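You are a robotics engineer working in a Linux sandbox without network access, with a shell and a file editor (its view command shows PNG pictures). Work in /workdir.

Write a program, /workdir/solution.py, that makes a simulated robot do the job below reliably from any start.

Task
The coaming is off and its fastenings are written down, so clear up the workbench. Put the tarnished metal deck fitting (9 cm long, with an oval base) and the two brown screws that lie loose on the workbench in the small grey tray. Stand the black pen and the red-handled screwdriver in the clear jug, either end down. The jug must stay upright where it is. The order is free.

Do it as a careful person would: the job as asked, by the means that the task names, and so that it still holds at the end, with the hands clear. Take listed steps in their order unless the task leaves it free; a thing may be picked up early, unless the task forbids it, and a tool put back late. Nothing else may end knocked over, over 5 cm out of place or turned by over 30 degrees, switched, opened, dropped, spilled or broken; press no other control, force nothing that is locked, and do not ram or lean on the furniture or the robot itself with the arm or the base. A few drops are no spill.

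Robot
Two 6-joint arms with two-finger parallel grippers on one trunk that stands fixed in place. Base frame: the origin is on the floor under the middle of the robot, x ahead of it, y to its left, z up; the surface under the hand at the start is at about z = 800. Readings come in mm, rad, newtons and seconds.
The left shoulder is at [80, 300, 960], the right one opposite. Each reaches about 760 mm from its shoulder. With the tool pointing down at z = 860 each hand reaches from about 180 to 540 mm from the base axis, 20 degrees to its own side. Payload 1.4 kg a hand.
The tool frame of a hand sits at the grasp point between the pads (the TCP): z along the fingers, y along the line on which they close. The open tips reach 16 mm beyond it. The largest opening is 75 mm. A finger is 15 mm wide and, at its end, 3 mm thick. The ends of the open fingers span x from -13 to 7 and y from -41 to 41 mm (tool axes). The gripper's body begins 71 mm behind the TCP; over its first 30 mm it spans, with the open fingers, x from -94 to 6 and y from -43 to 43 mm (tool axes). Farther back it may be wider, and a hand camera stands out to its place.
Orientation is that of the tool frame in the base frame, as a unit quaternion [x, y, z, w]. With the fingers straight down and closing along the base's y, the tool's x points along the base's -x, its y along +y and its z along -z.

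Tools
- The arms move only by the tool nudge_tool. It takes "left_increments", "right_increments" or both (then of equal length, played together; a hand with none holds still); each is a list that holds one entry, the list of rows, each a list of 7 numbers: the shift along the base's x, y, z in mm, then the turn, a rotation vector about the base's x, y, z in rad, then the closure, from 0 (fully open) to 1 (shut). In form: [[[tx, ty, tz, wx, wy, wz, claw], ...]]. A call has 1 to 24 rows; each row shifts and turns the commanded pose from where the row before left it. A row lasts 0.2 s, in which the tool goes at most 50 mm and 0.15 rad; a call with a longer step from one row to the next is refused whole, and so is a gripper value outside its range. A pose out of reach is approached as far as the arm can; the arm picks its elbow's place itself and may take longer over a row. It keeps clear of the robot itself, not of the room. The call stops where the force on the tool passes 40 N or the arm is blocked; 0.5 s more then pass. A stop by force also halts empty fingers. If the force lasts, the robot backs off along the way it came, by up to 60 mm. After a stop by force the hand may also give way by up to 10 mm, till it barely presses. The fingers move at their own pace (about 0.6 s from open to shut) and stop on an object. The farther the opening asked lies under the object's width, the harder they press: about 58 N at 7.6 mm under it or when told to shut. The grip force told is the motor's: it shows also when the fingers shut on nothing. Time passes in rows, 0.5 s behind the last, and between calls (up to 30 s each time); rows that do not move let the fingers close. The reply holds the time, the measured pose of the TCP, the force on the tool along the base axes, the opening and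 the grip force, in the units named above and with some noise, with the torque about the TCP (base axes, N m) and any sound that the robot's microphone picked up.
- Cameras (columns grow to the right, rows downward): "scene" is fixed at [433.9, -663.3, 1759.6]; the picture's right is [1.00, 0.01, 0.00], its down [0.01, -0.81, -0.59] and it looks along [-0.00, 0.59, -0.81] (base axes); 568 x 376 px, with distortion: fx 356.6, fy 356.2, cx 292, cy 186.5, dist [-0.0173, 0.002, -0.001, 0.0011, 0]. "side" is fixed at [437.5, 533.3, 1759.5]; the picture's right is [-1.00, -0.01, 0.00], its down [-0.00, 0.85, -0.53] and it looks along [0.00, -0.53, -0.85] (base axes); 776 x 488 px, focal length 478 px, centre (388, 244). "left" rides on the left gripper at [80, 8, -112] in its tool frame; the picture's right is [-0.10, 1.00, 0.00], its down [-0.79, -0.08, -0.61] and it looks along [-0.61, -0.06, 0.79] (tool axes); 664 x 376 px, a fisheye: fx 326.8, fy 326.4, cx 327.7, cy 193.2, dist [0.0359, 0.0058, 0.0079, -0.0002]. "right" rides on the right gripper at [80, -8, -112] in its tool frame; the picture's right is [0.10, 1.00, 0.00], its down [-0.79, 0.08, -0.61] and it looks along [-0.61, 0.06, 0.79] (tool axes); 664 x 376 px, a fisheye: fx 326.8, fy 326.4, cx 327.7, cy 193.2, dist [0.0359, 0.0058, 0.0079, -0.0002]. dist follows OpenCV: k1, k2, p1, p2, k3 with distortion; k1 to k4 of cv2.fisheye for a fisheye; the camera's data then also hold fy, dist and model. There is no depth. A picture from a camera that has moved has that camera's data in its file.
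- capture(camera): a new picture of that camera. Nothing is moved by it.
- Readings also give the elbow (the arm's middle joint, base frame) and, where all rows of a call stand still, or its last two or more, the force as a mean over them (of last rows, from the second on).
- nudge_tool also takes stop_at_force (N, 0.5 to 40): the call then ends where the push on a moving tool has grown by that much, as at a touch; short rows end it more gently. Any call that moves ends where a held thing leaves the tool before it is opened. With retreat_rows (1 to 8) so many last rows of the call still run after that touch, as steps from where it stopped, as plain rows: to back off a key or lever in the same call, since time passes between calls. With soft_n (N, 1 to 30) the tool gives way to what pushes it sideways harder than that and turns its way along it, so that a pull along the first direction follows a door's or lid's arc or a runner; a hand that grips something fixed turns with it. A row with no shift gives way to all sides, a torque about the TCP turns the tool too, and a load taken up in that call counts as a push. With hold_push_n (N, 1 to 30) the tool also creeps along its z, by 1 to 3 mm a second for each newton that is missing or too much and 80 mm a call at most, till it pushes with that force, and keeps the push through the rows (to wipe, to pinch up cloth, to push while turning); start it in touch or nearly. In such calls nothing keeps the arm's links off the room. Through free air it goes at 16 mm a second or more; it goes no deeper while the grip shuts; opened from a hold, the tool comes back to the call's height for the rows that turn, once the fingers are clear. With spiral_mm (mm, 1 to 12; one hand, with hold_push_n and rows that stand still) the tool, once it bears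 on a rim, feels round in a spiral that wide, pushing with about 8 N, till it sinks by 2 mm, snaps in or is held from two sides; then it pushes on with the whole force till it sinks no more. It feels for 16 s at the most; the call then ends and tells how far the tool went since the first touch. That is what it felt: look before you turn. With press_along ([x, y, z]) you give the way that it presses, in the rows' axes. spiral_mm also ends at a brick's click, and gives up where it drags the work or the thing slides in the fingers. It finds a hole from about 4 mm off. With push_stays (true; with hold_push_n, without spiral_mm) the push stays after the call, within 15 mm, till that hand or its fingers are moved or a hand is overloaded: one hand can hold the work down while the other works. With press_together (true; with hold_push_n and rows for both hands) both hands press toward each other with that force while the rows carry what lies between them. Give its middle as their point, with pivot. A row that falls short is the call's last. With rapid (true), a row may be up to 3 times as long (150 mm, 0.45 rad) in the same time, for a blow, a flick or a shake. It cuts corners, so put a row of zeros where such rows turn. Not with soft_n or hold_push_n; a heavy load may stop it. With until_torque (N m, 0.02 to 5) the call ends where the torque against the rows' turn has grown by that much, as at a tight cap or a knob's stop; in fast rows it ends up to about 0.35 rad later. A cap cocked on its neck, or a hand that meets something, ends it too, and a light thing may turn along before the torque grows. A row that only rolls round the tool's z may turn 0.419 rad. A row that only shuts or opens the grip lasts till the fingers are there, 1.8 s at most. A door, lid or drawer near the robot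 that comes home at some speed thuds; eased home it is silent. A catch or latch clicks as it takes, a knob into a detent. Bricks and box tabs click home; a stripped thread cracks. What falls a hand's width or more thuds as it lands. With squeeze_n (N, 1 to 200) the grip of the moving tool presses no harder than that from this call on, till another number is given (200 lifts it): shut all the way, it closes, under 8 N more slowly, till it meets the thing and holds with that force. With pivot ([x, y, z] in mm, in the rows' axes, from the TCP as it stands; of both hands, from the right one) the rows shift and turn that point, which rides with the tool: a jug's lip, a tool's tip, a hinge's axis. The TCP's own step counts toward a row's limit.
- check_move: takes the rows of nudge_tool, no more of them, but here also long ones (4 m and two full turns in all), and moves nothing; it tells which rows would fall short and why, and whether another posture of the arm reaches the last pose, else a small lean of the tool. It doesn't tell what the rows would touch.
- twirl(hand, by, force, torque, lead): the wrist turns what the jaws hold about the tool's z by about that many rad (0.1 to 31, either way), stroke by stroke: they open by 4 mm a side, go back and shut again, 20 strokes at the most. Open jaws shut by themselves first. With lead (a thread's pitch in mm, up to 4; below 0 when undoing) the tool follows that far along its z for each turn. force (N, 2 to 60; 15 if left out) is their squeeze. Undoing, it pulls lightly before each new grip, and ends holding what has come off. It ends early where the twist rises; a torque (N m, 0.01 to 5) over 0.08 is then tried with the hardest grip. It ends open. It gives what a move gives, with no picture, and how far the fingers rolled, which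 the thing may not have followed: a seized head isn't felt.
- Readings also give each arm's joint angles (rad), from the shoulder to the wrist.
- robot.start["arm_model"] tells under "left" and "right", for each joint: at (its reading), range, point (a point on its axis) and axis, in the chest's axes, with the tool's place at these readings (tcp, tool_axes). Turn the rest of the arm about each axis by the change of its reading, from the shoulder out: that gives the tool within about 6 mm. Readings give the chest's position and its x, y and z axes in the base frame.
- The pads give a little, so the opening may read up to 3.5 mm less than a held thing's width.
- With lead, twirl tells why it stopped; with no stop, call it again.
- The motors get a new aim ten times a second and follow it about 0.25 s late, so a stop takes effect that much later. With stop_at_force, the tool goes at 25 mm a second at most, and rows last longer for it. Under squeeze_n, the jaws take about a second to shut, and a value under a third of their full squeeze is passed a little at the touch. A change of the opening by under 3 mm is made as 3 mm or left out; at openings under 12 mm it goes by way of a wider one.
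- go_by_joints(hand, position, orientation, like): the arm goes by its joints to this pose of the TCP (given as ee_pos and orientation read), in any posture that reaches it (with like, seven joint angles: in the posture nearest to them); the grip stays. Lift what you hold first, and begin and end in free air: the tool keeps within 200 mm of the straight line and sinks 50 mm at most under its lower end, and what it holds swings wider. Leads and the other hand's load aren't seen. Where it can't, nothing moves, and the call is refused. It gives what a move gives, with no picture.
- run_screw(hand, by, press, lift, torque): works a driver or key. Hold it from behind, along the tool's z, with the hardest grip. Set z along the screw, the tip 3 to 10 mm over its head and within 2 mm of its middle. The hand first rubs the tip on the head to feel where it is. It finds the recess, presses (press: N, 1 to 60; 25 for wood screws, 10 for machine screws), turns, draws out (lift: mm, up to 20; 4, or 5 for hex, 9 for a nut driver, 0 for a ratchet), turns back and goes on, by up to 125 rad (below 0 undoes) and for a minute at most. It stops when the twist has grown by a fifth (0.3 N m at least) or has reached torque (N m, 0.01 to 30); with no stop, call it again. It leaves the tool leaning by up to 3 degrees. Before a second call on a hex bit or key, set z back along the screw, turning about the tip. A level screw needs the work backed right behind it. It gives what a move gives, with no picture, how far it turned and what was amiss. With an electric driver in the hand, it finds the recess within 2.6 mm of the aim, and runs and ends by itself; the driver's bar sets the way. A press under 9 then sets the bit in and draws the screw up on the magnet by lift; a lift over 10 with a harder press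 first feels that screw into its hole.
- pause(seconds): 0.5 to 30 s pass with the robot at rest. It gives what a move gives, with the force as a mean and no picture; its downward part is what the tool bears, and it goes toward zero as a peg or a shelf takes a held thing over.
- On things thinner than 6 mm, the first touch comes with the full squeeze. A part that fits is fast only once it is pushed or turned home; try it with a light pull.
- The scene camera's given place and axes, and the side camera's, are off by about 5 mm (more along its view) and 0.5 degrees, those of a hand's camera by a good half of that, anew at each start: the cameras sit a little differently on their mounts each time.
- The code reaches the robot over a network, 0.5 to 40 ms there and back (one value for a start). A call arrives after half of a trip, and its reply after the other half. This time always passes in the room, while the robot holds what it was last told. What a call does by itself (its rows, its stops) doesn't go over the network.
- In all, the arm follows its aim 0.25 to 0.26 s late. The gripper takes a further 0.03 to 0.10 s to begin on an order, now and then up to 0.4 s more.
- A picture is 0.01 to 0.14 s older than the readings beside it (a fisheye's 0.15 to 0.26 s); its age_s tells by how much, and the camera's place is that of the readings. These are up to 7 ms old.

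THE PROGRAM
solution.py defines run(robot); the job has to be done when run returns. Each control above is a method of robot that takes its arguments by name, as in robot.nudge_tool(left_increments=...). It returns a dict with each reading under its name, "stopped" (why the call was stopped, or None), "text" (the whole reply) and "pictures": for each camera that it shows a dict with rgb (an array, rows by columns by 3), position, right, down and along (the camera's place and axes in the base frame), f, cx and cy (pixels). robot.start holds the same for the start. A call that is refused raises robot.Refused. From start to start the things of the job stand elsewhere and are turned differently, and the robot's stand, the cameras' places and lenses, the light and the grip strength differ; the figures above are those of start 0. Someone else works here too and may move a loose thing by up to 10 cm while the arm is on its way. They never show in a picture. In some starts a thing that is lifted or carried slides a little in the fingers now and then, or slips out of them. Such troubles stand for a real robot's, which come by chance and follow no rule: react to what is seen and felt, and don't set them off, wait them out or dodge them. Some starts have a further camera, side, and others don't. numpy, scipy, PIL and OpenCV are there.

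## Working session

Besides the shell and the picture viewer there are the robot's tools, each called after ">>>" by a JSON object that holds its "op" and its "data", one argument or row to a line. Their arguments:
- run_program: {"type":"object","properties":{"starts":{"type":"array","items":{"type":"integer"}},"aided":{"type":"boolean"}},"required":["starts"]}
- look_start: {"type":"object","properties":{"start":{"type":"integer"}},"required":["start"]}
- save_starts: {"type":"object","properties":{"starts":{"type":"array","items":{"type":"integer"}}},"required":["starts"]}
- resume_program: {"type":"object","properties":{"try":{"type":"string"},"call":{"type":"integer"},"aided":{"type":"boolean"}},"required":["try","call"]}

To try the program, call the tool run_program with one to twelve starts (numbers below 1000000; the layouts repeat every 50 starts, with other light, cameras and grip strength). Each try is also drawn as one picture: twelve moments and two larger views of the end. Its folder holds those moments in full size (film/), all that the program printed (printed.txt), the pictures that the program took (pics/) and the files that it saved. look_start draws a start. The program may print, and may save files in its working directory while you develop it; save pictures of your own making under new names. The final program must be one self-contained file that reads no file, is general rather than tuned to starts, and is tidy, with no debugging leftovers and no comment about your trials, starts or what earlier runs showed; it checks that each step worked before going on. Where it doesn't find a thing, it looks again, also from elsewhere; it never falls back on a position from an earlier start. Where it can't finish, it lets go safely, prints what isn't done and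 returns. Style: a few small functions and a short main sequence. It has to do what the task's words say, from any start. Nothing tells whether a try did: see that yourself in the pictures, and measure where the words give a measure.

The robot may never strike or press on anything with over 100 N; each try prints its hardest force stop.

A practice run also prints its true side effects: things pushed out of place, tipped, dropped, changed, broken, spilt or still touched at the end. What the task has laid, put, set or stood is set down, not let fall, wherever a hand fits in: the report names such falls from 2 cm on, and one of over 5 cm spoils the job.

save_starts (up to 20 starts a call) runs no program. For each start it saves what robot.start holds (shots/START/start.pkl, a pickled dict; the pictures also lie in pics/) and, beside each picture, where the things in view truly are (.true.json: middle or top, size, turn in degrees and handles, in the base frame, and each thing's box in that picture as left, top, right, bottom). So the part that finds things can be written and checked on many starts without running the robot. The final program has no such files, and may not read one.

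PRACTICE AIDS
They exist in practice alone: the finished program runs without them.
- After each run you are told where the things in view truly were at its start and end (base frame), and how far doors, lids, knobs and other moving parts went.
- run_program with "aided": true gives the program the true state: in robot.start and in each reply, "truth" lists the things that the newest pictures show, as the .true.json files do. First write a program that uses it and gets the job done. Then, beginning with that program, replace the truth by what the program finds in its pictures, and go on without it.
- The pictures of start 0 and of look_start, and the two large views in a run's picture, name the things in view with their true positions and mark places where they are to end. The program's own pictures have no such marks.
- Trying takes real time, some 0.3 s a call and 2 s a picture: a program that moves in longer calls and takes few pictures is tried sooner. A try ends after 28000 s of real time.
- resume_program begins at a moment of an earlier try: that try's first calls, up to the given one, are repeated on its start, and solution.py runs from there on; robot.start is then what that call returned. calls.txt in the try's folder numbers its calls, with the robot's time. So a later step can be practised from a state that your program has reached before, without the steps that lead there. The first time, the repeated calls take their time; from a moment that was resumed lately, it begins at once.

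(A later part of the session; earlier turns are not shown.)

```bash
cd /workdir; cat src/c_find.py src/d_plan.py
```

```text
# ---------------------------------------------------------------- finding things

def mosaic(views, cue, points):
    samples = [view.cue(cue, points) for view in views]
    return sum(values * seen for values, seen in samples) / (sum(np.float32(seen) for _, seen in samples) + 0.01)


def oval(x, y, length, width):
    return np.hypot(np.maximum(np.abs(x) - (length - width) / 2, 0), y) - width / 2


def edge_distance(thing, x, y):
    """How far points, in the thing's own axes, lie outside its footprint."""
    if thing.kind == "tray":
        return np.maximum(np.abs(x) - thing.length / 2, np.abs(y) - thing.width / 2)
    return oval(x, y, thing.length, thing.width)


def band(distance, inner, outer):
    weights = ramp(distance, inner - 1, inner + 1) * ramp(distance, outer + 1, outer - 1)
    return weights / weights.sum()


def contour(edge, level, weight):
    along_x, along_y = np.gradient(edge)
    ways = weight * band(edge, -1.5, 1.5) * np.exp(2j * np.arctan2(along_y, along_x))
    return ("straight", level, ways.real), ("slanted", level, ways.imag)


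def pattern(thing, x, y):
    """What the thing looks like: weights for cues, each on a level above the bench."""
    edge = edge_distance(thing, x, y)
    if thing.kind == "tray":
        return [("blue", level, 0.8 * (band(edge, -10, 0) - band(edge, 0, 10))) for level in (2, 31)]
    if thing.kind == "jug":
        return [("pale", 6, 2 * (band(edge, -28, -15) - band(edge, -13, -4))), ("odd", 6, -0.7 * band(edge, -8, 4)),
                *contour(edge + 13, 3, 1)]
    if thing.kind == "screwdriver":
        handle, shaft = oval(x + 21, y, 91, 25), oval(x - 46, y, 38, 6)
        return [("red", 13, band(handle, -13, 0) - band(handle, 1, 10)), ("pale", 13, 0.4 * (band(shaft, -4, 0) - band(shaft, 3, 8)))]
    if thing.kind == "pen":
        edge = np.maximum(np.abs(y) - np.interp(x, [-20, 35, 54, 66], [5.7, 5, 3, 0]), np.abs(x) - 66)
        return [("black", 6, band(edge, -8, 0) - band(edge, 1, 7)), ("odd", 6, -0.4 * band(edge, 8, 18)), *contour(edge, 6, 1)]
    if thing.kind == "fitting":
        edge = np.maximum.reduce([np.abs(x) - 43, np.abs(y) - 14, 0.7 * (np.abs(x) + np.abs(y) - 46)])  # its base plate
        return [("odd", 4, 0.8 * band(edge, -18, 0) - 0.3 * band(edge, 1, 10) - band(edge, 15, 35)),
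                ("odd", 24, 0.2 * band(oval(x, y, 50, 30), -15, 0)), ("olive", 4, 0.6 * band(edge, -18, 0)),
                *contour(edge, 3, 1.5)]
    return [("brown", 4, band(edge, -6, -1) - band(edge, 2, 7)), ("odd", 4, -0.4 * band(edge, 8, 16))]


def best_match(thing, views, others, bench, centre, reach, cell, yaws):
    """The best score of the thing's pattern near the centre, on the bench and apart from the others, and its pose."""
    corner, end = np.clip([np.subtract(centre, reach), np.add(centre, reach)], *bench)
    span = np.maximum(end - corner, 2 * cell)
    border = int((thing.length / 2 + 36) / cell)
    spots = grid(cell, 0, [-border * cell] * 2, [(2 * border + 0.5) * cell] * 2)
    points = grid(cell, BENCH, np.subtract(corner, border * cell), np.add(span, 2 * border * cell))
    on_bench = (points[..., 0] > bench[0][0] + 4) & (points[..., 0] < bench[1][0] - 4)
    images = [on_bench * mosaic(views, cue, points + np.float32([0, 0, level]))
              for cue, level, _ in pattern(thing, *spots.T[:2])]
    points = points[border:-border, border:-border]
    taken, found = gaps_to(others, points) < 10, []
    for yaw in yaws:
        layers = pattern(thing, *np.moveaxis(carry(frame(yaw=-yaw), spots), -1, 0)[:2])
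        score = sum(cv2.matchTemplate(image, np.float32(layer[2]), cv2.TM_CCORR) for image, layer in zip(images, layers))
        score[taken] = -1
        best = np.unravel_index(score.argmax(), score.shape)
        found.append((score[best], frame(*points[best][:2], BENCH + thing.level, yaw)))
    return max(found, key=lambda entry: entry[0])


def gaps_to(things, points):
    """Distance of points on the bench from the nearest of the things."""
    gaps = np.full(points.shape[:-1], np.inf)
    for thing in things:
        x, y, _ = np.moveaxis(carry(np.linalg.inv(frame(*thing.pose[:3, 3], heading(thing.pose))), points), -1, 0)
        gaps = np.minimum(gaps, edge_distance(thing, x, y))
    return gaps


def heading(pose):
    return np.arctan2(pose[1, 0], pose[0, 0])


def locate(thing, views, others, bench, centre=(0, 0), reach=1000):
    """The score and pose of the thing's best match: first roughly, then finely."""
    turn = {"jug": 0.1, "pen": 2 * np.pi, "screwdriver": 2 * np.pi}.get(thing.kind, np.pi)
    step = 0.1 if thing.kind == "pen" else 0.2
    _, pose = best_match(thing, views, others, bench, centre, reach, 2, np.arange(0, turn, step))
    yaws = heading(pose) + np.add.outer([0, np.pi] if turn > np.pi else 0, np.linspace(-step, step, 9))
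    reach = 48 if thing.kind == "screwdriver" else 14  # turned round its handle, it has its middle elsewhere
    return best_match(thing, views, others, bench, pose[:2, 3], reach, 1, yaws.ravel())


def handle_direction(pose, views):
    """Where round the jug at this pose the views show an upright bar of colder colour than what lies behind it."""
    turns, z = np.meshgrid(np.radians(np.arange(360)), np.arange(35, 125, 3))
    points = pose[:3, 3] + np.stack([94 * np.cos(turns), 94 * np.sin(turns), z], -1)
    total, count = 0, 60
    for view in views:
        across = np.cross([0, 0, 1], points - view.eye)
        across /= np.linalg.norm(across, axis=-1, keepdims=True)
        cold, seen = zip(*[view.cue("cold", points + step * across) for step in (-13, -3, 3, 13)])
        bar = ramp((cold[1] + cold[2]) / 2 - np.maximum(cold[0], cold[3]), 0, 0.05)
        total, count = total + (bar * np.all(seen, 0)).sum(0), count + np.all(seen, 0).sum(0)
    return np.radians(ndimage.gaussian_filter1d(total / count, 3, mode="wrap").argmax())


def bench_extent(odd):
    """The x of the bench's near and far edges, from the map of what isn't wood."""
    rows, _ = ndimage.label(ndimage.median_filter(np.median(odd[:, 200:-200], 1), 21) < 0.3)
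    x = CORNER[0] + 2 * np.flatnonzero(rows == np.bincount(rows)[1:].argmax() + 1)
    return x[0], x[-1]


def crispness(view, frames, edge):
    """For each frame, the contrast across an edge (points, each with a small step outward) and its mirror image."""
    points, outward = np.split(np.r_[edge, edge * [1, -1, 1, 1, -1, 1]], 2, axis=1)
    inside, outside = [view.sample(view.smooth, carry(frames, side))[0] for side in (points - outward, points + outward)]
    return np.tanh(np.linalg.norm(np.log((inside + 20.0) / (outside + 20.0)), axis=-1) / 0.7).mean(1)


def finger_shift(view, pose, gap):
    """How far, in the tool's axes, the edges of the open fingers appear from their place."""
    edge = along([(6, 14, -27, 0, 1, 0), (6, 7, -8, 0, 1, 0), (6, 3, 13, 1, 1, 1), (6, 0, 13, 1, -1, 1),
                  (-6, 0, 13, 0, -1, 0), (-13, 0, 5, 0, -1, 0), (-30, 0, -18, 0, -1, 0)], 2)
    edge = edge * [1, 1, 1, 0.8, 0.8, 0.8] + [0, gap, 0, 0, 0, 0]
    return search(lambda *shift: np.square(shift).sum(0) / 40**2 - crispness(view, pose @ frame(*shift), edge),
                  [(-10, 10)] * 3)[0]


def seen_grip(view, thing, grip):
    """The grip on a thing that should be held by its blunt end. Sagged in the fingers, it looks narrower."""
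    profile = {"pen": [(-58, 5.7), (-13, 5.7), (-12, 5.1), (18, 5.1)],
               "screwdriver": [(-58, 13.3), (1, 13.3), (12, 10.3), (17, 10.8)]}[thing.kind]
    side = along([(x, y, 0, 0, 0.4, 0) for x, y in profile], 1.5)
    end = along([(-66, y, 0, -1.5, 0, 0) for y in (0, thing.width / 4)], 1)

    def held(sag, slide=0, aside=0, yaw=0):
        return frame(0, aside, 10, yaw, 0, -sag) @ frame(z=-10) @ np.linalg.inv(grip) @ frame(slide)

    def cost(*values):
        frames = offset(tool_at(view.hand, view.joints), view.error) @ held(*values)
        return np.abs(values[0]) / 8 - crispness(view, frames, side) - crispness(view, frames, end)

    (_, kept), (values, sagged) = [search(cost, [sag, (-12, 16), (-3, 3), (-0.06, 0.06)]) for sag in ((-0.1, 0.1), (0.1, 1))]
    require(min(kept, sagged) < -1.15, f"the {thing.kind} isn't held by its end")
    return np.linalg.inv(held(0.85 * values[0])) if sagged < kept - 0.04 else grip


# ---------------------------------------------------------------- planning

IMPOSSIBLE = 1000
HOVER = 70
LIDS = {"tray": np.array([(-20, 0, -13, 45), (20, 0, -13, 45)]), "jug": np.array([(0, 0, 95, 60)])}


def outline(thing):
    """Balls (x, y, z, radius) that outline the thing in its own frame."""
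    l, w = thing.length / 2, thing.width / 2
    if thing.kind == "tray":
        return along([(x * (l - 2), y * (w - 2), 30, 2) for x, y in ((1, 1), (1, -1), (-1, -1), (-1, 1), (1, 1))], 2)
    if thing.kind == "jug":
        rim = [((w - 2) * np.cos(turn), (w - 2) * np.sin(turn), 143, 2) for turn in np.linspace(0, 2 * np.pi, 150)]
        return np.r_[rim, along([(w + 10, 0, 125, 11), (w + 35, 0, 125, 11)], 5)]
    body = along([(w - l, 0, 0, w), (l - w, 0, 0, w)], 8)
    return np.r_[body, body + [0, 0, 28, -3]] if thing.kind == "fitting" else body


class Room:
    """What the arm has to keep off: a height map, kept as one distance map for each height."""

    def __init__(self, things, clutter=False, hollow=None):
        tops = np.zeros((SPAN / 2).astype(int), np.float32) + np.float32(BENCH + 48) * clutter
        tops[:10] = BENCH + 240  # the robot's own trunk
        balls = [ball for thing in things for ball in carry_balls(thing.pose, outline(thing))]
        for thing in things:
            if thing.goal is None and thing is not hollow:
                balls += list(carry_balls(thing.pose, LIDS[thing.kind]))
        for x, y, z, radius in sorted(balls, key=lambda ball: ball[2] + ball[3]):
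            cell = np.round(([x, y] - CORNER) / 2).astype(int)
            cv2.circle(tops, cell[::-1].tolist(), round(radius / 2), 16 * round((z + radius + 4) / 16), -1)
        self.tops = np.unique(tops)[1:]
        self.gaps = 2 * np.dstack([cv2.distanceTransform(np.uint8(tops < top), cv2.DIST_L2, 5) for top in self.tops])

    def clearance(self, balls):
        cells = np.round((balls[..., :2] - CORNER) / 2).clip(0, SPAN / 2 - 1).astype(int)
        above = np.maximum(np.float32(balls[..., 2:3]) - self.tops, 0)
        return (np.sqrt((self.gaps[cells[..., 0], cells[..., 1]]**2 + above**2).min(-1)) - balls[..., 3]).min(-1)

    def free_air(self, balls):
        return np.minimum(self.clearance(balls), (balls[..., 2] - balls[..., 3]).min(-1) - BENCH)


def shortfall(value, needed, wanted):
    """No cost from the wanted value up, 10 at the needed one, IMPOSSIBLE below it."""
    lack = np.maximum(wanted - value, 0) / (wanted - needed)
    return np.where(lack > 1, IMPOSSIBLE * lack, 10 * lack**2)


def above(poses, rise=HOVER, back=0):
    return frame(z=rise) @ poses @ frame(z=-back)


def descent_cost(arm, room, poses, opening, *approach):
    """How hard it is to come down to these tool poses, and to go straight up again."""
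    joints = arm.joints(poses)
    reach = np.minimum.reduce([slack(joints), *(slack(arm.joints(above(poses, *way))) for way in {(), approach})])
    balls = hand_balls(poses, joints, opening)
    behind = balls[..., np.r_[HAND_BALLS[:, 2] < -30, [True] * len(SIDE_MOTOR)], :]  # all but the fingertips
    over_bench = (behind[..., 2] - behind[..., 3]).min(-1) - BENCH
    return shortfall(reach, 0.03, 0.3) + shortfall(room.clearance(balls), 3, 18) + shortfall(over_bench, 10, 24)


def grip_bounds(thing, to_stand):
    """Ranges of a grip's place along the thing, side, tilt, lean, skew and opening."""
    end, opening = 12 - thing.length / 2, (thing.width + 12, min(thing.width + 40, 74))
    if to_stand:  # by its blunt end and tilted back, so that it sticks far out of the fingers
        return [(end, end + 4), (1, 1), (-0.45, -0.2), (-0.25, 0.25), (-0.15, 0.15), opening]
    place = {"screw": (0, 0), "fitting": (-10, 10), "pen": (end + 5, 35), "screwdriver": (end + 5, 0)}[thing.kind]
    return [place, (0, 1), (-0.3, 0.75), (-0.35, 0.35), (-0.8, 0.8), opening]


def picking(arm, room, thing, pose, place, side, tilt, lean, skew, opening):
    """Tool poses that pick up the thing at this pose, the grips (tool in the thing's frame), and their cost."""
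    grips = tool(place, 0, 0, np.pi * np.round(side), tilt, lean) @ frame(z=-14)
    tips = carry(grips, [(x, y * (thing.width / 2 + 2), 16) for x in (-6, 6) for y in (-1, 1)])
    grips = frame(z=-thing.level - tips[..., 2].min(-1)) @ grips
    poses = pose @ frame(place, yaw=skew) @ frame(-place) @ grips
    upright, square = {"fitting": (0.09, 0.28), "screw": (0.14, 0.25)}.get(thing.kind, (0.17, 0.35))
    awkward = (lean / upright)**2 + (skew / square)**2 + (tilt / 0.5)**2 + (3 * place / thing.length)**2
    return poses, grips, awkward + descent_cost(arm, room, poses, opening)


def lying(thing, x, y, floor, yaw, lean, pitch):
    """Poses in which the thing just touches the floor, and what its slope costs."""
    raised = (thing.length * np.abs(np.sin(pitch)) + thing.width * np.abs(np.sin(lean))) / 2
    return frame(x, y, floor + thing.level + raised, yaw, lean, pitch), (raised / 3.5)**2


class InTray:
    """Screws go to one end of the tray, which leaves room for the fitting."""
    bounds = [(-50, 50), (-30, 30), (-np.pi, np.pi), (-0.4, 0.4), (-0.5, 0.5)]
    approach, leeway, to_stand, is_goal = (), 20, False, True

    def poses(self, thing, x, y, *turns):
        poses, cost = lying(thing, x, y, 2, *turns)
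        return thing.goal.pose @ poses, cost + (thing.kind == "screw") * (50 - x) / 6


class InJug:
    """Tip down on the jug's floor and slanted toward the nearest wall, so that the thing comes to lean steeply."""
    bounds = [(-np.pi, np.pi), (-10, 22), (0.1, 0.3), (2, 4.3)]
    approach, leeway, to_stand, is_goal = (158, 62), 35, True, True

    def poses(self, thing, bearing, radius, slant, spin):
        tips = frame(*thing.goal.pose[:2, 3], BENCH + 6, bearing) @ frame(radius, pitch=slant)
        cost = ((thing.width - 4 - radius) / 6)**2 + ((0.24 - slant) / 0.06)**2
        return tips @ frame(yaw=spin, pitch=np.pi / 2) @ frame(-thing.length / 2), cost


class OnBench:
    """A stop on the way, from where the arm nearest to the goal gets a good grip."""
    bounds = [(260, 560), (-450, 450), (-np.pi, np.pi), (-0.3, 0.3), (-0.5, 1), (0, 1)]
    approach, leeway, to_stand, is_goal = (), 25, False, False

    def __init__(self, next_arm, room):
        self.next_arm, self.room = next_arm, room

    def poses(self, thing, x, y, yaw, lean, pitch, side):
        poses, cost = lying(thing, x, y, BENCH, yaw, lean, pitch**3)  # steep only if the grip leaves no choice
        grip = (12 - thing.length / 2, 1, -0.42) if thing.goal.kind == "jug" else (0, side, 0.2)
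        again = picking(self.next_arm, self.room, thing, frame(x, y, BENCH + thing.level, yaw), *grip, 0, 0, thing.width + 36)[2]
        crowded = shortfall(self.room.clearance(carry_balls(poses, outline(thing))), 15, 50)
        return poses, 14 * (1 + thing.moves) + cost + again + crowded


def putting(arm, room, contents, thing, grips, spot, *values):
    """Tool poses that put the gripped thing down at the spot, and their cost. The goal's contents may be touched."""
    poses, cost = spot.poses(thing, *values)
    load, tools, opening = carry_balls(poses, outline(thing)), poses @ grips, thing.width + 10
    tips = carry_balls(tools, np.array([(0, -opening / 2, 9, 7), (0, opening / 2, 9, 7)]))
    crowded = np.minimum(contents.clearance(load), contents.clearance(tips))
    cost = cost + shortfall(room.clearance(load), 1, 10) + 5 * ramp(crowded, 8, -12)
    return tools, cost + descent_cost(arm, room, tools, opening, *spot.approach)


def plan_look(arm, room, rest, thing, next_pose, wide):
    """A tool pose near the next one from which the hand's camera sees the thing well, past the fingers and their load."""
    wanted = 400 if wide else 145 + thing.length * (1 if thing.goal else 1.4)
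    aside = 0.5 * (arm.load is not None)

    def poses(yaw, tilt, lean, distance, down, across):
        ray = frame(pitch=-down) @ frame(lean=across) @ frame(z=distance)
        return tool(*thing.pose[:3, 3], yaw, tilt, lean) @ frame(*-(CAMERA + ray[..., :3, 3]).T)

    def cost(*values):
        tools = poses(*values)
        joints, sight = arm.joints(tools), carry(tools, [CAMERA])[:, 0] - thing.pose[:3, 3]
        ray = thing.pose[:3, 3] + [0, 0, 8] + sight[:, None] * np.linspace(0, 1, 25)[:, None]
        hidden = ramp(rest.clearance(np.dstack([ray, np.zeros(ray.shape[:2])])), 15, 0)
        slant = np.linalg.norm(sight[:, :2], axis=1) / sight[:, 2]
        framing = ((values[4] - 0.38) / 0.06)**2 + ((np.abs(values[5]) - aside) / 0.15)**2 + ((values[3] - wanted) / 25)**2
        return (shortfall(slack(joints), 0.03, 0.2) + shortfall(room.free_air(arm.balls(tools, joints)), 15, 45)
                + 10 * hidden + 2 * slant**2 + framing + 2 * ((joints - arm.joints(next_pose))**2).sum(1))

    values, least = search(cost, [(-np.pi, np.pi), (-0.5, 0.8), (-0.4, 0.4), (150, 480), (0.2, 0.5), (-0.7, 0.7)], 12, 150)
    require(least < IMPOSSIBLE, f"there is no view of the {thing.kind}")
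    return poses(*values)


def plan_route(arm, room, start, end):
    """Joint angles along a curve from start to end that bends up or aside as far as the room asks."""
    t = np.linspace(0, 1, 25)[:, None]

    def curves(*bends):
        first, second = np.moveaxis(np.reshape(np.transpose(bends), (-1, 2, 1, 6)), 1, 0)
        return start + t * (end - start) + 3 * t * (1 - t) * ((1 - t) * first + t * second)

    def free_air(joints):
        flat = joints.reshape(-1, 6)
        return room.free_air(arm.balls(arm.poses(flat), flat)).reshape(len(joints), -1)

    def cost(*bends):
        joints = curves(*bends)
        tight = (np.maximum(45 - free_air(joints), 0)**3).mean(1) / 1000
        return tight + np.square(bends).sum(0) + IMPOSSIBLE * np.maximum(0.02 - slack(joints[:, 1:]).min(1), 0)

    bends = np.zeros(12)
    if cost(*bends[:, None])[0] > 0.2:
        bends = search(cost, [(-0.4, 0.4), (-0.9, 0.1), (-0.6, 0.6), (-0.8, 0.5), (-0.2, 0.2), (0, 0)] * 2, 8, 40)[0]
    free = free_air(curves(*bends))[0]
    require(free.min() >= min(0, free[0], free[-1]), "there is no free way")
    return curves(*bends)[0]
```

```bash
cd /workdir; cat src/e_act.py; cat hooks.py; cat jg.sh ev.py
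```

```text
# ---------------------------------------------------------------- one arm

class Arm:
    """Moves in true poses: what its camera's views have shown about the errors of its readings is made up for."""

    def __init__(self, robot, hand):
        self.robot, self.hand, self.reading = robot, hand, robot.start
        self.aim, self.opening, self.load, self.grip = self.read(), self.width(), None, None
        self.learn([])
        first = View(robot.start["pictures"][hand], hand, solve(hand, self.aim))
        self.mount_error = finger_shift(first, self.aim, self.opening / 2)

    def read(self):
        pose = frame(*self.reading[f"{self.hand}_ee_pos"])
        pose[:3, :3] = Rotation.from_quat(self.reading[f"{self.hand}_orientation"]).as_matrix()
        return pose

    def width(self):
        return self.reading[f"{self.hand}_gripper_width"]

    def holds(self):
        return self.load is not None and self.width() > 1.2

    def learn(self, views):
        own = [view for view in views if view.hand == self.hand]
        self.postures = np.reshape([view.joints for view in own], (-1, 6))
        self.weights = np.linalg.solve(error_covariance(own), np.ravel([view.error for view in own])) if own else []

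    def errors(self, joints):
        return (error_link(joints.reshape(-1, 6), self.postures) @ self.weights).reshape(joints.shape)

    def joints(self, poses):
        return solve(self.hand, offset(poses, -self.errors(solve(self.hand, poses))))

    def poses(self, joints):
        return offset(tool_at(self.hand, joints), self.errors(joints))

    def pose(self):
        return self.poses(solve(self.hand, self.read()))

    def balls(self, poses, joints):
        if self.load is None:
            return hand_balls(poses, joints, self.opening)
        load = carry_balls(poses @ np.linalg.inv(self.grip), outline(self.load))
        return np.concatenate([hand_balls(poses, joints, self.width()), load], -2)

    def play(self, aims, **options):
        """Send the tool through these poses, as its readings have them; tells whether all of them were played."""
        closure = float(np.clip(1 - self.opening / 75, 0, 1))
        for first in range(0, len(aims), 24):
            part = aims[first:first + 24]
            rows = [[*np.roll(change(a, b), 3).tolist(), closure] for a, b in zip([self.aim, *part], part)]
            self.reading = self.robot.nudge_tool(**{f"{self.hand}_increments": [rows]}, **options)
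            self.aim, stopped = part[-1], self.reading["stopped"]
            if stopped or "short by" in self.reading["text"] or apart(self.aim, self.read()) > 60:
                self.aim = self.read()
                require(not stopped or "left the tool" in stopped, stopped)
                return False
        return True

    def follow(self, corners, pace):
        """Go through the corners; where a call is cut short, go on from there."""
        for _ in range(4):
            if self.play(steps(self.hand, [self.aim, *corners], pace)):
                return
            gaps = [apart(self.aim, corner) for corner in corners]
            if gaps[-1] < 25:
                return
            corners = corners[min(np.argmin(gaps) + 1, len(corners) - 1):]
        raise Trouble(f"the {self.hand} arm falls short")

    def travel(self, room, pose):
        self.follow(tool_at(self.hand, plan_route(self, room, solve(self.hand, self.aim), self.joints(pose))), 35)

    def sink(self, depth):
        """Creep down till the tool bears on something, or has gone about that deep."""
        bottom = self.read()[2, 3] - depth
        while True:
            self.aim = self.read()
            self.play([self.aim] * 5, hold_push_n=3, press_along=[0, 0, -1])
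            sunk, self.aim = self.aim[2, 3] - self.read()[2, 3], self.read()
            if sunk < 3 or self.aim[2, 3] < bottom:
                return

    def touch_down(self, pose):
        """Go straight down till something is touched near this pose; tells how far above the pose that was."""
        for height in (45, 20):
            self.follow([tool_at(self.hand, self.joints(above(pose, height)))], 14)
            self.aim = self.read()  # the next move makes up for the arm's lag
        self.sink(self.pose()[2, 3] - pose[2, 3] + 10)
        return self.pose()[2, 3] - pose[2, 3]

    def set_fingers(self, opening):
        self.opening = opening
        self.play([self.aim] * 3)

    def rise(self, height=HOVER, back=0):
        """Go up, and at once back along the fingers. Against the joints' friction, straight up takes an outward aim."""
        start = self.aim if back else frame(*frame(yaw=solve(self.hand, self.aim)[0])[:2, 0] * 6) @ self.aim
        self.follow([above(start, 25, back), above(start, height + 15, back)], 16)
        self.aim = offset(self.aim, change(self.aim, self.read()) / 2)  # half the gap is the lag on the way down

    def let_go(self, back=0):
        self.load = None
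        self.set_fingers(self.width() + 14)
        self.rise(HOVER, back)

    def view(self):
        self.reading = self.robot.pause(seconds=0.5)
        joints = solve(self.hand, self.read())
        picture = self.robot.capture(camera=self.hand)["pictures"][self.hand]
        picture = dict(picture, position=picture["position"] - self.read()[:3, :3] @ self.mount_error)
        return View(picture, self.hand, joints, self.width(), self.errors(joints))


# ---------------------------------------------------------------- the job

SURE = {"tray": 0.4, "screwdriver": 0.5, "jug": 0.28, "pen": 0.52, "fitting": 0.6, "screw": 0.28}  # least scores
LOOKOUTS = (470, 330, -1.05, 0.35), (450, 170, -0.26, 0.25), (300, 100, -0.44, 0.04), (270, 290, 0, 0), (290, 440, 0, 0)


class Job:
    def __init__(self, robot):
        self.robot, self.views, self.clutter = robot, [], False
        self.arms = [Arm(robot, hand) for hand in SIDE]
        tray, jug = Thing("tray", 130, 90, 0), Thing("jug", 120, 120, 0)
        self.loose = [Thing("screw", 37, 10, 4, tray), Thing("screw", 37, 10, 4, tray), Thing("fitting", 86, 35, 3, tray),
                      Thing("pen", 132, 12, 5.5, jug), Thing("screwdriver", 133, 26, 13, jug)]
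        self.things = [tray, jug, *self.loose]

    def others(self, thing=None):
        return [other for other in self.things if other is not thing and other.pose is not None and not other.done]

    def room(self, without=None):
        return Room(self.others(without), self.clutter)

    def nearest_arm(self, thing):
        return min(self.arms, key=lambda arm: abs(thing.pose[1, 3] - 300 * SIDE[arm.hand]))

    def park(self, arms):
        for arm in arms:
            pose = tool(290, 440 * SIDE[arm.hand], 1005)
            if np.linalg.norm(arm.pose()[:3, 3] - pose[:3, 3]) > 40:
                arm.travel(self.room(), pose)

    def keep(self, views):
        self.views += views
        for arm in self.arms:
            arm.learn(self.views)

    def look_round(self):
        """Views of the whole bench, from above everything that stands on it; from other places each time."""
        self.park(self.arms)
        views, turn = [], RANDOM.uniform(0, 0.3) * bool(self.views)
        for arm in self.arms:
            arm.opening, side = 0, SIDE[arm.hand]
            for x, y, yaw, tilt in LOOKOUTS:
                arm.travel(Room([]), tool(x, y * side, 1005, (yaw + turn) * side, tilt))
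                views.append(arm.view())
        for camera in sorted(set(self.robot.start["pictures"]) - set(SIDE)):
            views.append(View(self.robot.capture(camera=camera)["pictures"][camera]))
        register(views, self.views[:12], 160)
        for view in views:
            view.find_marks()
        register(views, self.views[:12])
        self.keep(views)
        return views

    def survey(self):
        """Find the goals, what still lies on the bench, and what else is in the way."""
        views = self.look_round()
        odd = mosaic(views, "odd", grid(2, BENCH + 5))
        near, far = bench_extent(odd)
        self.bench, found = [(near, -600), (far, 600)], []
        for thing in sorted(self.things, key=lambda thing: (thing.done, list(SURE).index(thing.kind))):
            score, pose = locate(thing, views, found, self.bench)
            thing.lost = score < SURE[thing.kind] * (1.3 if thing.done else 1)
            if not thing.lost:
                turn = handle_direction(pose, views) if thing.kind == "jug" else heading(pose)
                thing.pose, thing.done = frame(*pose[:3, 3], turn), False
                found.append(thing)
        points = grid(2, BENCH)
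        strange = (odd > 0.6) & (gaps_to(found, points) > 15) & (points[..., 0] < far)
        self.clutter = ndimage.binary_opening(strange, np.ones((11, 11)))
        self.clutter |= (points[..., 0] < near) | (points[..., 0] > far + 18)  # a rail runs behind the bench

    def inspect(self, arm, thing, next_pose):
        """Look closely at the thing's place. If it has been moved, look from farther off, and then closely again."""
        wide = False
        for _ in range(4):
            arm.travel(self.room(), plan_look(arm, self.room(), self.room(thing), thing, next_pose, wide))
            view = arm.view()
            register([view], self.views[:12] + self.views[12:][-6:], 30)
            self.keep([view])
            place, reach = thing.pose[:2, 3], 20 if thing.kind == "jug" else 125
            score, pose = locate(thing, [view], self.others(thing), self.bench, place, reach)
            seen = score > SURE[thing.kind]
            if seen:
                thing.pose = frame(*pose[:3, 3], heading(thing.pose if thing.kind == "jug" else pose))
                if not wide and np.linalg.norm(pose[:2, 3] - place) < 15:
                    return
            elif wide:
                break
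            wide = not seen
        thing.lost = True
        raise Trouble(f"the {thing.kind} isn't where it was")

    def stopover(self, thing):
        return OnBench(self.nearest_arm(thing.goal), self.room(thing))

    def surroundings(self, thing):
        """What the thing must not touch as it is put down, and what it may."""
        return Room(self.others(thing), self.clutter, thing.goal), Room([other for other in self.loose if other.done])

    def plan_pick(self, thing, arms):
        """The cost, arm, tool pose, grip, opening and spot that bring the thing to its goal, or else nearer to it."""
        room, surroundings, plans = self.room(), self.surroundings(thing), []
        for spot, arm in product([InJug() if thing.goal.kind == "jug" else InTray(), self.stopover(thing)], arms):
            def cost(*values):
                _, grips, pick = picking(arm, room, thing, thing.pose, *values[:6])
                return pick + putting(arm, *surroundings, thing, grips, spot, *values[6:])[1]
            values, least = search(cost, grip_bounds(thing, spot.to_stand) + spot.bounds)
            plans.append((least, arm, *picking(arm, room, thing, thing.pose, *values[:6])[:2], values[5], spot))
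        return min(plans, key=lambda plan: plan[0])

    def plan_put(self, arm, spot):
        plan = partial(putting, arm, *self.surroundings(arm.load), arm.load, arm.grip, spot)
        values, least = search(lambda *values: plan(*values)[1], spot.bounds)
        require(least < IMPOSSIBLE, f"there is no room for the {arm.load.kind}")
        return plan(*values)[0]

    def pick(self, thing):
        """Take the thing; tells with which arm, and the spot that the grip is meant for."""
        near = self.nearest_arm(thing), self.nearest_arm(thing.goal)
        _, arm, pose, *_ = self.plan_pick(thing, [arm for arm in self.arms if arm in near])
        self.park([other for other in self.arms if other is not arm])
        arm.opening = 75
        self.inspect(arm, thing, above(pose))
        cost, _, pose, grip, arm.opening, spot = self.plan_pick(thing, [arm])
        require(cost < IMPOSSIBLE, f"there is no good grip on the {thing.kind}")
        arm.travel(self.room(), above(pose))
        if arm.touch_down(pose) < 22:
            arm.set_fingers(min(arm.opening, thing.width + 12))
            arm.sink(10)  # leaning fingers come off the bench as they close
            arm.load, arm.grip = thing, grip
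            arm.set_fingers(0)
        arm.rise()
        require(arm.holds(), f"the {thing.kind} isn't in the fingers")
        thing.pose, thing.lost = None, True
        return arm, spot

    def put(self, arm, spot):
        """Set the arm's load down at the spot, and let go only where it lands about as low as planned."""
        thing = arm.load
        for leeway in spot.leeway + np.array([0, 5, 15]):
            if spot.is_goal:
                self.inspect(arm, thing.goal, above(self.plan_put(arm, spot), *spot.approach))
            if spot.to_stand and arm.holds() and thing.moves < 3:
                arm.grip = seen_grip(self.views[-1], thing, arm.grip)
            pose = self.plan_put(arm, spot)
            arm.travel(self.room(), above(pose, *spot.approach))
            require(arm.holds(), f"the {thing.kind} has slipped out")
            if arm.touch_down(pose) < leeway or not arm.holds():
                rest = pose @ np.linalg.inv(arm.grip)
                thing.pose = rest if spot.is_goal else frame(*rest[:2, 3], BENCH + thing.level, heading(rest))
                thing.done, thing.lost, thing.moves = spot.is_goal, False, thing.moves + 1
                return arm.let_go(*spot.approach[1:])
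            arm.follow([tool_at(arm.hand, arm.joints(above(pose, *spot.approach)))], 16)
        raise Trouble(f"the {thing.kind} can't be set down")

    def free_hands(self):
        """Set down what the hands still hold: on a free part of the bench, or else on what lies below."""
        for arm in self.arms:
            for _ in range(2):
                if arm.holds():
                    self.attempt(lambda: self.put(arm, self.stopover(arm.load)))
            if arm.holds():
                self.attempt(lambda: arm.sink(400))
                self.attempt(arm.let_go)
            arm.load = None

    def attempt(self, step):
        try:
            step()
            return True
        except (Trouble, self.robot.Refused) as trouble:
            print(trouble)
            return False

    def stow(self, thing):
        """Bring the thing to its goal, by way of the bench if it needs another grip."""
        for _ in range(5):
            if not (thing.done or thing.lost or thing.goal.lost):
                self.attempt(lambda: self.put(*self.pick(thing)))
                self.free_hands()


def run(robot):
    job = Job(robot)
    for arm in job.arms:
        job.attempt(lambda: arm.rise(90))
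    job.attempt(job.survey)
    for _ in range(4):
        for thing in job.loose:
            job.stow(thing)
        if job.attempt(job.survey) and all(thing.done for thing in job.loose):
            return
    job.attempt(lambda: job.park(job.arms))
    for thing in job.loose:
        if not thing.done:
            print(f"not done: the {thing.kind} isn't known to be in the {thing.goal.kind}")


# ======== dev hooks
import pickle as _pk, time as _tm, traceback as _tb
cv2.setNumThreads(1)
try:
    import ctypes as _ct
        for _fn in ('openblas_set_num_threads', 'openblas_set_num_threads64_', 'scipy_openblas_set_num_threads', 'scipy_openblas_set_num_threads64_'):
            if hasattr(_ct.CDLL(_l), _fn): getattr(_ct.CDLL(_l), _fn)(1)
except Exception: pass
_LOG, _EV, _S = [], open('events.txt', 'w'), {'known': {}, 'costs': []}
_CALLS = open('moves.txt', 'w')
def _say(*a): print('%6.1f' % _S.get('t', 0), *a, file=_EV, flush=True)
def _f(T): return '(%.0f,%.0f|%.0f)' % (*T[:2, 3], np.degrees(np.arctan2(T[1, 0], T[0, 0])))
def _tf(T): return '(%.0f,%.0f,%.0f|h%.0f t%.0f l%.0f)' % (*T[:3, 3], np.degrees(np.arctan2(-T[0, 1], T[1, 1])), np.degrees(np.arctan2(-T[2, 0], -T[2, 2])), np.degrees(np.arcsin(T[2, 1])))
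_NAMES = {'tray': 'screw tray', 'jug': 'measuring jug', 'screw': 'old bronze screw', 'fitting': 'fairlead', 'pen': 'black pen', 'screwdriver': 'red screwdriver'}
def _near(kind, near):
    c = [t for t in _S.get('truth') or [] if t['name'] == _NAMES[kind]]
    return min(c, key=lambda t: np.linalg.norm(np.subtract(t['centre'], near[:3, 3]))) if c else None
def _true(kind, near):
    t = _near(kind, near)
    if not t: return ''
    a = np.radians(t['yaw']); p = np.array(t['centre'][:2]) - 16 * (kind == 'jug') * np.array([np.cos(a), np.sin(a)])
    per = 360 if kind in ('pen', 'screwdriver') else 180
    return 'off(%.0f,%.0f,%.0f) z%.0f' % (*(near[:2, 3] - p), (kind != 'jug') * ((np.degrees(np.arctan2(near[1, 0], near[0, 0]) - a) + 180 * (kind == 'pen') + per / 2) % per - per / 2), t['centre'][2])
def _moves(truth):
    K = _S['known']
    for t in truth or []:
        old = K.setdefault(t['name'], [])
        if 'centre' not in t: continue
        d = [np.linalg.norm(np.subtract(t['centre'], c)) for c in old]
        if d and min(d) > 4 and len(old) >= sum(u['name'] == t['name'] for u in truth) and _S.get('t', 0) > 45:
            _say('   MOVED', t['name'], np.round(t['centre']), 'by %.0f' % min(d))
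        if not d or min(d) > 4: old.append(t['centre'])
class _Robot:
    def __init__(s, r): s.r, s.start, s.Refused = r, r.start, r.Refused; _moves(r.start.get('truth'))
    def __getattr__(s, n):
        def call(**k):
            r = getattr(s.r, n)(**k)
            if 'time_s' in r: _S['t'] = r['time_s']
            if n == 'capture': _S['truth'] = r.get('truth'); _moves(_S['truth'])
            if n != 'capture': print('%.1f' % _S.get('t', 0), n, [(h, len(v[0])) for h, v in k.items() if 'incr' in h], *[(h[0], np.round(r[h + '_ee_pos']).tolist(), np.round(r[h + '_ft_force']).tolist(), r[h + '_gripper_width']) for h in SIDE if h + '_increments' in k], file=_CALLS)
            if r.get('stopped'): _say('STOPPED', r['stopped'])
            for line in r.get('text', '').split('\n'):
                if any(w in line for w in ('sound', 'thud', 'short', 'reach', 'click', 'heard')): _say('TEXT', line[:200])
            return r
        return call
def _wrap(owner, name, after):
    old = owner[name] if isinstance(owner, dict) else getattr(owner, name)
    def new(*a, **k):
        try: r = old(*a, **k)
        except Trouble as e:
            if not getattr(e, 'said', 0): _say('TROUBLE', name, e); e.said = 1
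            raise
        after(r, *a); return r
    if isinstance(owner, dict): owner[name] = new
    else: setattr(owner, name, new)
_vi = View.__init__
def _view_init(s, *a, **k):
    _vi(s, *a, **k); s.args = a[:4]; s.truth = _S.get('truth'); s.t = _S.get('t'); s.guess = s.error; s.held = None; _LOG.append(s)
View.__init__ = _view_init
def _av(v, arm):
    if arm.load is not None:
        v.held = (arm.load.kind, arm.grip, arm.read())
        P = arm.pose() @ np.linalg.inv(arm.grip); t = _near(arm.load.kind, P)
        if t: _say('  held v%d' % _LOG.index(v), arm.load.kind, 'w', arm.width(), 'true centre in planned frame', carry(np.linalg.inv(P), [t['centre']])[0].round())
_wrap(Arm, 'view', _av)
_FINDS = []
def _loc(r, th, views, others, *a):
    _FINDS.append((th.kind, [_LOG.index(v) for v in views], r, [(o.kind, o.pose) for o in others], a))
    e = views[0].error - views[0].guess
    _say('find', th.kind, 'v%d' % _LOG.index(views[0]), '%.2f' % r[0], _f(r[1]), 'done' if th.done else _true(th.kind, r[1]), 'reg %.1fdeg %.1fmm' % (np.degrees(np.linalg.norm(e[:3])), np.linalg.norm(e[3:])) if len(views) == 1 else '')
_wrap(globals(), 'locate', _loc)
_wrap(globals(), 'search', lambda r, *a: _S['costs'].append(round(float(r[1]), 1)))
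def _pp(r, job, th, arms): _say('plan_pick', th.kind, r[1].hand, _tf(r[2]), 'open %.0f' % r[4], type(r[5]).__name__, _S['costs'][-2 * len(arms):]); _S['costs'] = []
_wrap(Job, 'plan_pick', _pp)
_wrap(Job, 'plan_put', lambda r, job, arm, spot: _say('plan_put', type(spot).__name__, _tf(r), _S['costs'][-1], 'clear %.0f' % job.surroundings(arm.load)[0].clearance(hand_balls(r, arm.joints(r), arm.load.width + 10))))
_wrap(Arm, 'touch_down', lambda r, arm, pose: _say('  touch high %.1f' % r, 'miss', change(pose, arm.pose())[3:5].round(1), np.degrees(change(pose, arm.pose())[:3]).round(1), 'Fz', arm.reading[arm.hand + '_ft_force'][2], 'w', arm.width()))
def _td(r, arm, pose):
    if arm.load is not None:
        arm.robot.capture(camera='scene'); P = arm.pose() @ np.linalg.inv(arm.grip); t = _near(arm.load.kind, P)
        if t: _say('  landed', arm.load.kind, 'true-est', np.subtract(t['centre'], P[:3, 3]).round(), 'z', t['centre'][2], 'tilt', t.get('tilt'))
_wrap(Arm, 'touch_down', _td)
_otd = Arm.touch_down
def _pre(arm, pose):
    if arm.load is not None and arm.load.goal.kind == 'jug' and pose[2, 3] > 880:
        arm.robot.capture(camera='scene'); P = arm.pose() @ np.linalg.inv(arm.grip); t = _near(arm.load.kind, P)
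        if t: _say('  hover est-plan %.0f' % (arm.pose()[2, 3] - pose[2, 3] - 190), 'true foot over rim', t['foot_top_z'][0] - 945, 'true-est', np.subtract(t['centre'], P[:3, 3]).round())
    return _otd(arm, pose)
Arm.touch_down = _pre
_wrap(Arm, 'sink', lambda r, arm, d: d == 10 and _say('  resink z %.1f' % arm.pose()[2, 3]))
_wrap(Arm, 'set_fingers', lambda r, arm, o: _say('  grip %.0f -> w %.1f f %.0f' % (o, arm.width(), arm.reading[arm.hand + '_grip_force'])))
_wrap(Arm, 'rise', lambda r, arm, *h: _say('  rose w %.1f z %.0f' % (arm.width(), arm.pose()[2, 3])))
def _fo(r, arm, *a):
    c = change(arm.aim, arm.read())
    if np.linalg.norm(c[3:]) > 32 or np.linalg.norm(c[:3]) > 0.08: _say('  LAG', c[3:].round(), np.degrees(c[:3]).round())
_wrap(Arm, 'follow', _fo)
def _pr(r, arm, room, *a):
    fr = room.free_air(arm.balls(arm.poses(r), r))
    if fr.min() < 15: _say('  route free %.0f (%.0f,%.0f)' % (fr.min(), fr[0], fr[-1]))
_wrap(globals(), 'plan_route', _pr)
for _n in ('pick', 'put', 'survey', 'inspect', 'park'): _wrap(Job, _n, lambda *a: None)
_wrap(globals(), 'seen_grip', lambda r, v, th, g: _say('  sag %.0f' % np.degrees(np.linalg.norm(change(g, r)[:3])), 'score', _S['costs'][-2:]))
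_wrap(globals(), 'finger_shift', lambda r, *a: _say('mount', r.round(1)))
def _lg(r, arm, *a):
    arm.robot.capture(camera='scene'); _say('  after', [(t['name'][-6:], t.get('tilt'), t['centre'][2]) for t in _S.get('truth') or [] if t['name'] in ('black pen', 'red screwdriver') and t['centre'][2] > 830])
_wrap(Arm, 'let_go', _lg)
_run = run
def run(robot):
    t0 = _tm.process_time()
    try: _run(_Robot(robot))
    finally:
        _CALLS.close()
        _say('end cpu %.0f' % (_tm.process_time() - t0))
        _say('maxrss', __import__('resource').getrusage(0).ru_maxrss // 1000)
        _pk.dump(([(*(list(v.args) + [None, None, 0])[:4], v.error) if len(v.args) > 1 else (v.args[0], None, None, 0, v.error) for v in _LOG], [(v.t, v.truth, v.held) for v in _LOG], _FINDS), open('log.pkl', 'wb'))
for d in "$@"; do echo == $d; grep -E "InJug|hover|sag [1-9]|landed (pen|screwd).*z 8[4-9]|after \[\(|MOVED meas|held v[0-9]+ (pen|screwd)|TROUBLE|STOPPED" runs/$d/events.txt | grep -v plan_pick | cut -c1-140 | sed 's/true centre in planned frame//'; done
import sys,re
# terse view of events: only what is unusual
for d in sys.argv[1:]:
    print('==',d);L=open(f'runs/{d}/events.txt').read().split('\n');last=''
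    for l in L:
        show=False
        if re.search('TROUBLE|TEXT|LAG|route free|end cpu',l): show=True
        if 'MOVED' in l and re.search('jug|tray|wedge|battery|charger',l): show=True
        m=re.search(r'find (\w+) v\d+ ([-\d.]+) \S+ off\(([-\d]+),([-\d]+),([-\d]+)\)',l)
        if m:
            k,s,x,y,a=m.group(1),*map(float,m.groups()[1:])
            if (x*x+y*y)**.5>(11 if k=='fitting' else 6) or abs(a)>12 or s<{'jug':.35,'pen':.3,'fitting':.35,'screw':.45}.get(k,.6): show=True
        m=re.search(r'touch high ([-\d.]+) miss \[\s*([-\d.]+)\s+([-\d.]+)',l)
        if m and (abs(float(m.group(1)))>6 or max(abs(float(m.group(2))),abs(float(m.group(3))))>5): show=True
        m=re.search(r'held v\d+ (\w+) .*frame \[(.*)\]',l)
        if m:
            v=[float(x) for x in m.group(2).split()];v[2]-=16*(m.group(1)=='fitting')
            show=max(map(abs,v))>8
        if 'plan_p' in l: last=l
        if show:
            if 'touch' in l or 'gripped' in l:
                if last: print(last);last=''
            print(l[:150])
```

```bash
cd /workdir; sh jg.sh 023_start30 023_start32 023_start34 023_start36 023_start39
```

```text
== 023_start30
 268.3 plan_put InJug (649,-147,930|h15 t56 l-0) 0.5 clear 16
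 276.0   held v22 pen w 10.8  [ 1. -1. -3.]
 276.0 plan_put InJug (649,-145,930|h24 t56 l-0) 0.5 clear 16
 280.8   hover est-plan -4 true foot over rim 45.0 true-est [-0.  2. -0.]
 289.6   landed pen true-est [ 0. -0. -1.] z 869.0 tilt 83
 293.0   after [('ck pen', 77, 868.0)]
 319.0 STOPPED stopped in row 7 (right hand): the held thing left the tool; the commanded pose is now the measured one
 320.2 TROUBLE put the screwdriver has slipped out
 407.2 plan_put InJug (654,-146,929|h14 t60 l0) 12.4 clear 10
 413.6   held v37 screwdriver w 26.0  [ 2. -0. -3.]
 413.6 plan_put InJug (654,-162,930|h-15 t61 l0) 12.0 clear 8
 419.2   hover est-plan -6 true foot over rim 38.0 true-est [-0.  5. -5.]
 427.8   landed screwdriver true-est [ 1.  4. -4.] z 870.0 tilt 93
 431.5    MOVED measuring jug [ 641. -153.  872.] by 5
 431.5   after [('driver', 90, 869.0), ('ck pen', 128, 850.0)]
== 023_start32
 238.1 plan_put InJug (626,-156,929|h12 t56 l-0) 0.4 clear 16
 245.3   held v21 pen w 12.7  [-3. -4. -1.]
 245.3 plan_put InJug (625,-152,929|h24 t56 l0) 0.4 clear 16
 250.3   hover est-plan 1 true foot over rim 51.0 true-est [-0.  1.  1.]
 258.8   landed pen true-est [-2.  1.  2.] z 869.0 tilt 79
 262.5    MOVED measuring jug [ 600. -175.  872.] by 10
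 262.5   after [('ck pen', 74, 868.0)]
 301.9   after [('ck pen', 74, 868.0)]
 321.7 plan_put InJug (628,-171,932|h-25 t61 l-0) 12.2 clear 10
 328.4   held v24 screwdriver w 25.4  [ 2.  1. -2.]
 328.4 plan_put InJug (621,-175,932|h-26 t61 l0) 11.8 clear 10
 334.0   hover est-plan -4 true foot over rim 45.0 true-est [-0.  5. -1.]
 342.7   landed screwdriver true-est [-1.  2. -0.] z 870.0 tilt 86
 346.6   after [('driver', 131, 854.0), ('ck pen', 77, 868.0)]
== 023_start34
 224.9 STOPPED stopped in row 6 (right hand): the held thing left the tool; the commanded pose is now the measured one
 226.9 TROUBLE pick the pen isn't in the fingers
 292.4 plan_put InJug (600,-94,930|h10 t56 l-0) 0.4 clear 16
 300.3   held v23 pen w 12.6  [ 0.  0. -1.]
 300.3 plan_put InJug (602,-92,930|h21 t55 l0) 0.4 clear 16
 304.9   hover est-plan 5 true foot over rim 56.0 true-est [-1. -2.  1.]
 313.4   landed pen true-est [-0. -2.  0.] z 869.0 tilt 80
 317.0   after [('ck pen', 75, 868.0)]
 341.7 STOPPED stopped in row 6 (right hand): the held thing left the tool; the commanded pose is now the measured one
 341.7 TROUBLE pick the screwdriver isn't in the fingers
 367.1 plan_put InJug (608,-106,928|h-12 t60 l0) 12.8 clear 8
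 373.8   held v27 screwdriver w 25.5  [-0.  0. -1.]
 373.8 plan_put InJug (607,-109,928|h-12 t61 l0) 12.5 clear 8
 379.6   hover est-plan -6 true foot over rim 43.0 true-est [-1.  0.  0.]
 388.1   landed screwdriver true-est [-1.  1. -0.] z 870.0 tilt 85
 391.8    MOVED measuring jug [ 593. -104.  872.] by 4
 391.8   after [('driver', 82, 869.0), ('ck pen', 117, 848.0)]
== 023_start36
 194.8 STOPPED stopped in row 10 (left hand): the held thing left the tool; the commanded pose is now the measured one
 258.7 plan_put InJug (535,23,928|h77 t63 l-0) 2.7 clear 11
 265.4   held v22 pen w 12.6  [-1.  3. -3.]
 265.4 plan_put InJug (547,21,928|h51 t63 l0) 2.7 clear 11
 270.0   hover est-plan -17 true foot over rim 32.0 true-est [-0.  3.  0.]
 278.6   landed pen true-est [ 2. -0.  0.] z 868.0 tilt 76
 282.4    MOVED measuring jug [538.  -8. 872.] by 11
 282.4   after [('ck pen', 75, 868.0)]
 319.1   after [('ck pen', 75, 868.0)]
 349.2 plan_put InJug (539,-24,929|h-68 t60 l0) 8.7 clear 10
 358.4   held v25 screwdriver w 25.2  [ 4. -3. -1.]
 358.4 plan_put InJug (532,-32,929|h-70 t60 l0) 7.7 clear 10
 364.4   hover est-plan -8 true foot over rim 38.0 true-est [ 1. -1. -4.]
 373.2   landed screwdriver true-est [ 2.  1. -4.] z 870.0 tilt 87
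 377.4   after [('driver', 83, 870.0), ('ck pen', 75, 868.0)]
== 023_start39
 284.2 plan_put InJug (597,7,930|h23 t57 l-0) 0.6 clear 16
 291.8   held v22 pen w 12.6  [ 4.  3. -1.]
 291.8 plan_put InJug (597,10,930|h30 t57 l-0) 0.6 clear 15
 295.8   hover est-plan -3 true foot over rim 43.0 true-est [-2.  2. -4.]
 304.6   landed pen true-est [-1. -1. -4.] z 869.0 tilt 81
 308.3    MOVED measuring jug [594.  -4. 872.] by 4
 308.3   after [('ck pen', 76, 867.0)]
 345.9   after [('ck pen', 76, 867.0)]
 368.9 plan_put InJug (598,16,930|h41 t60 l0) 12.9 clear 10
 376.7   held v25 screwdriver w 25.8  [5. 5. 0.]
 376.7 plan_put InJug (601,-2,930|h8 t60 l0) 12.8 clear 10
 382.7   hover est-plan -11 true foot over rim 32.0 true-est [-4.  1. -5.]
 391.1   landed screwdriver true-est [-2. -2. -5.] z 870.0 tilt 84
 394.8   after [('driver', 76, 869.0), ('ck pen', 69, 849.0)]
```

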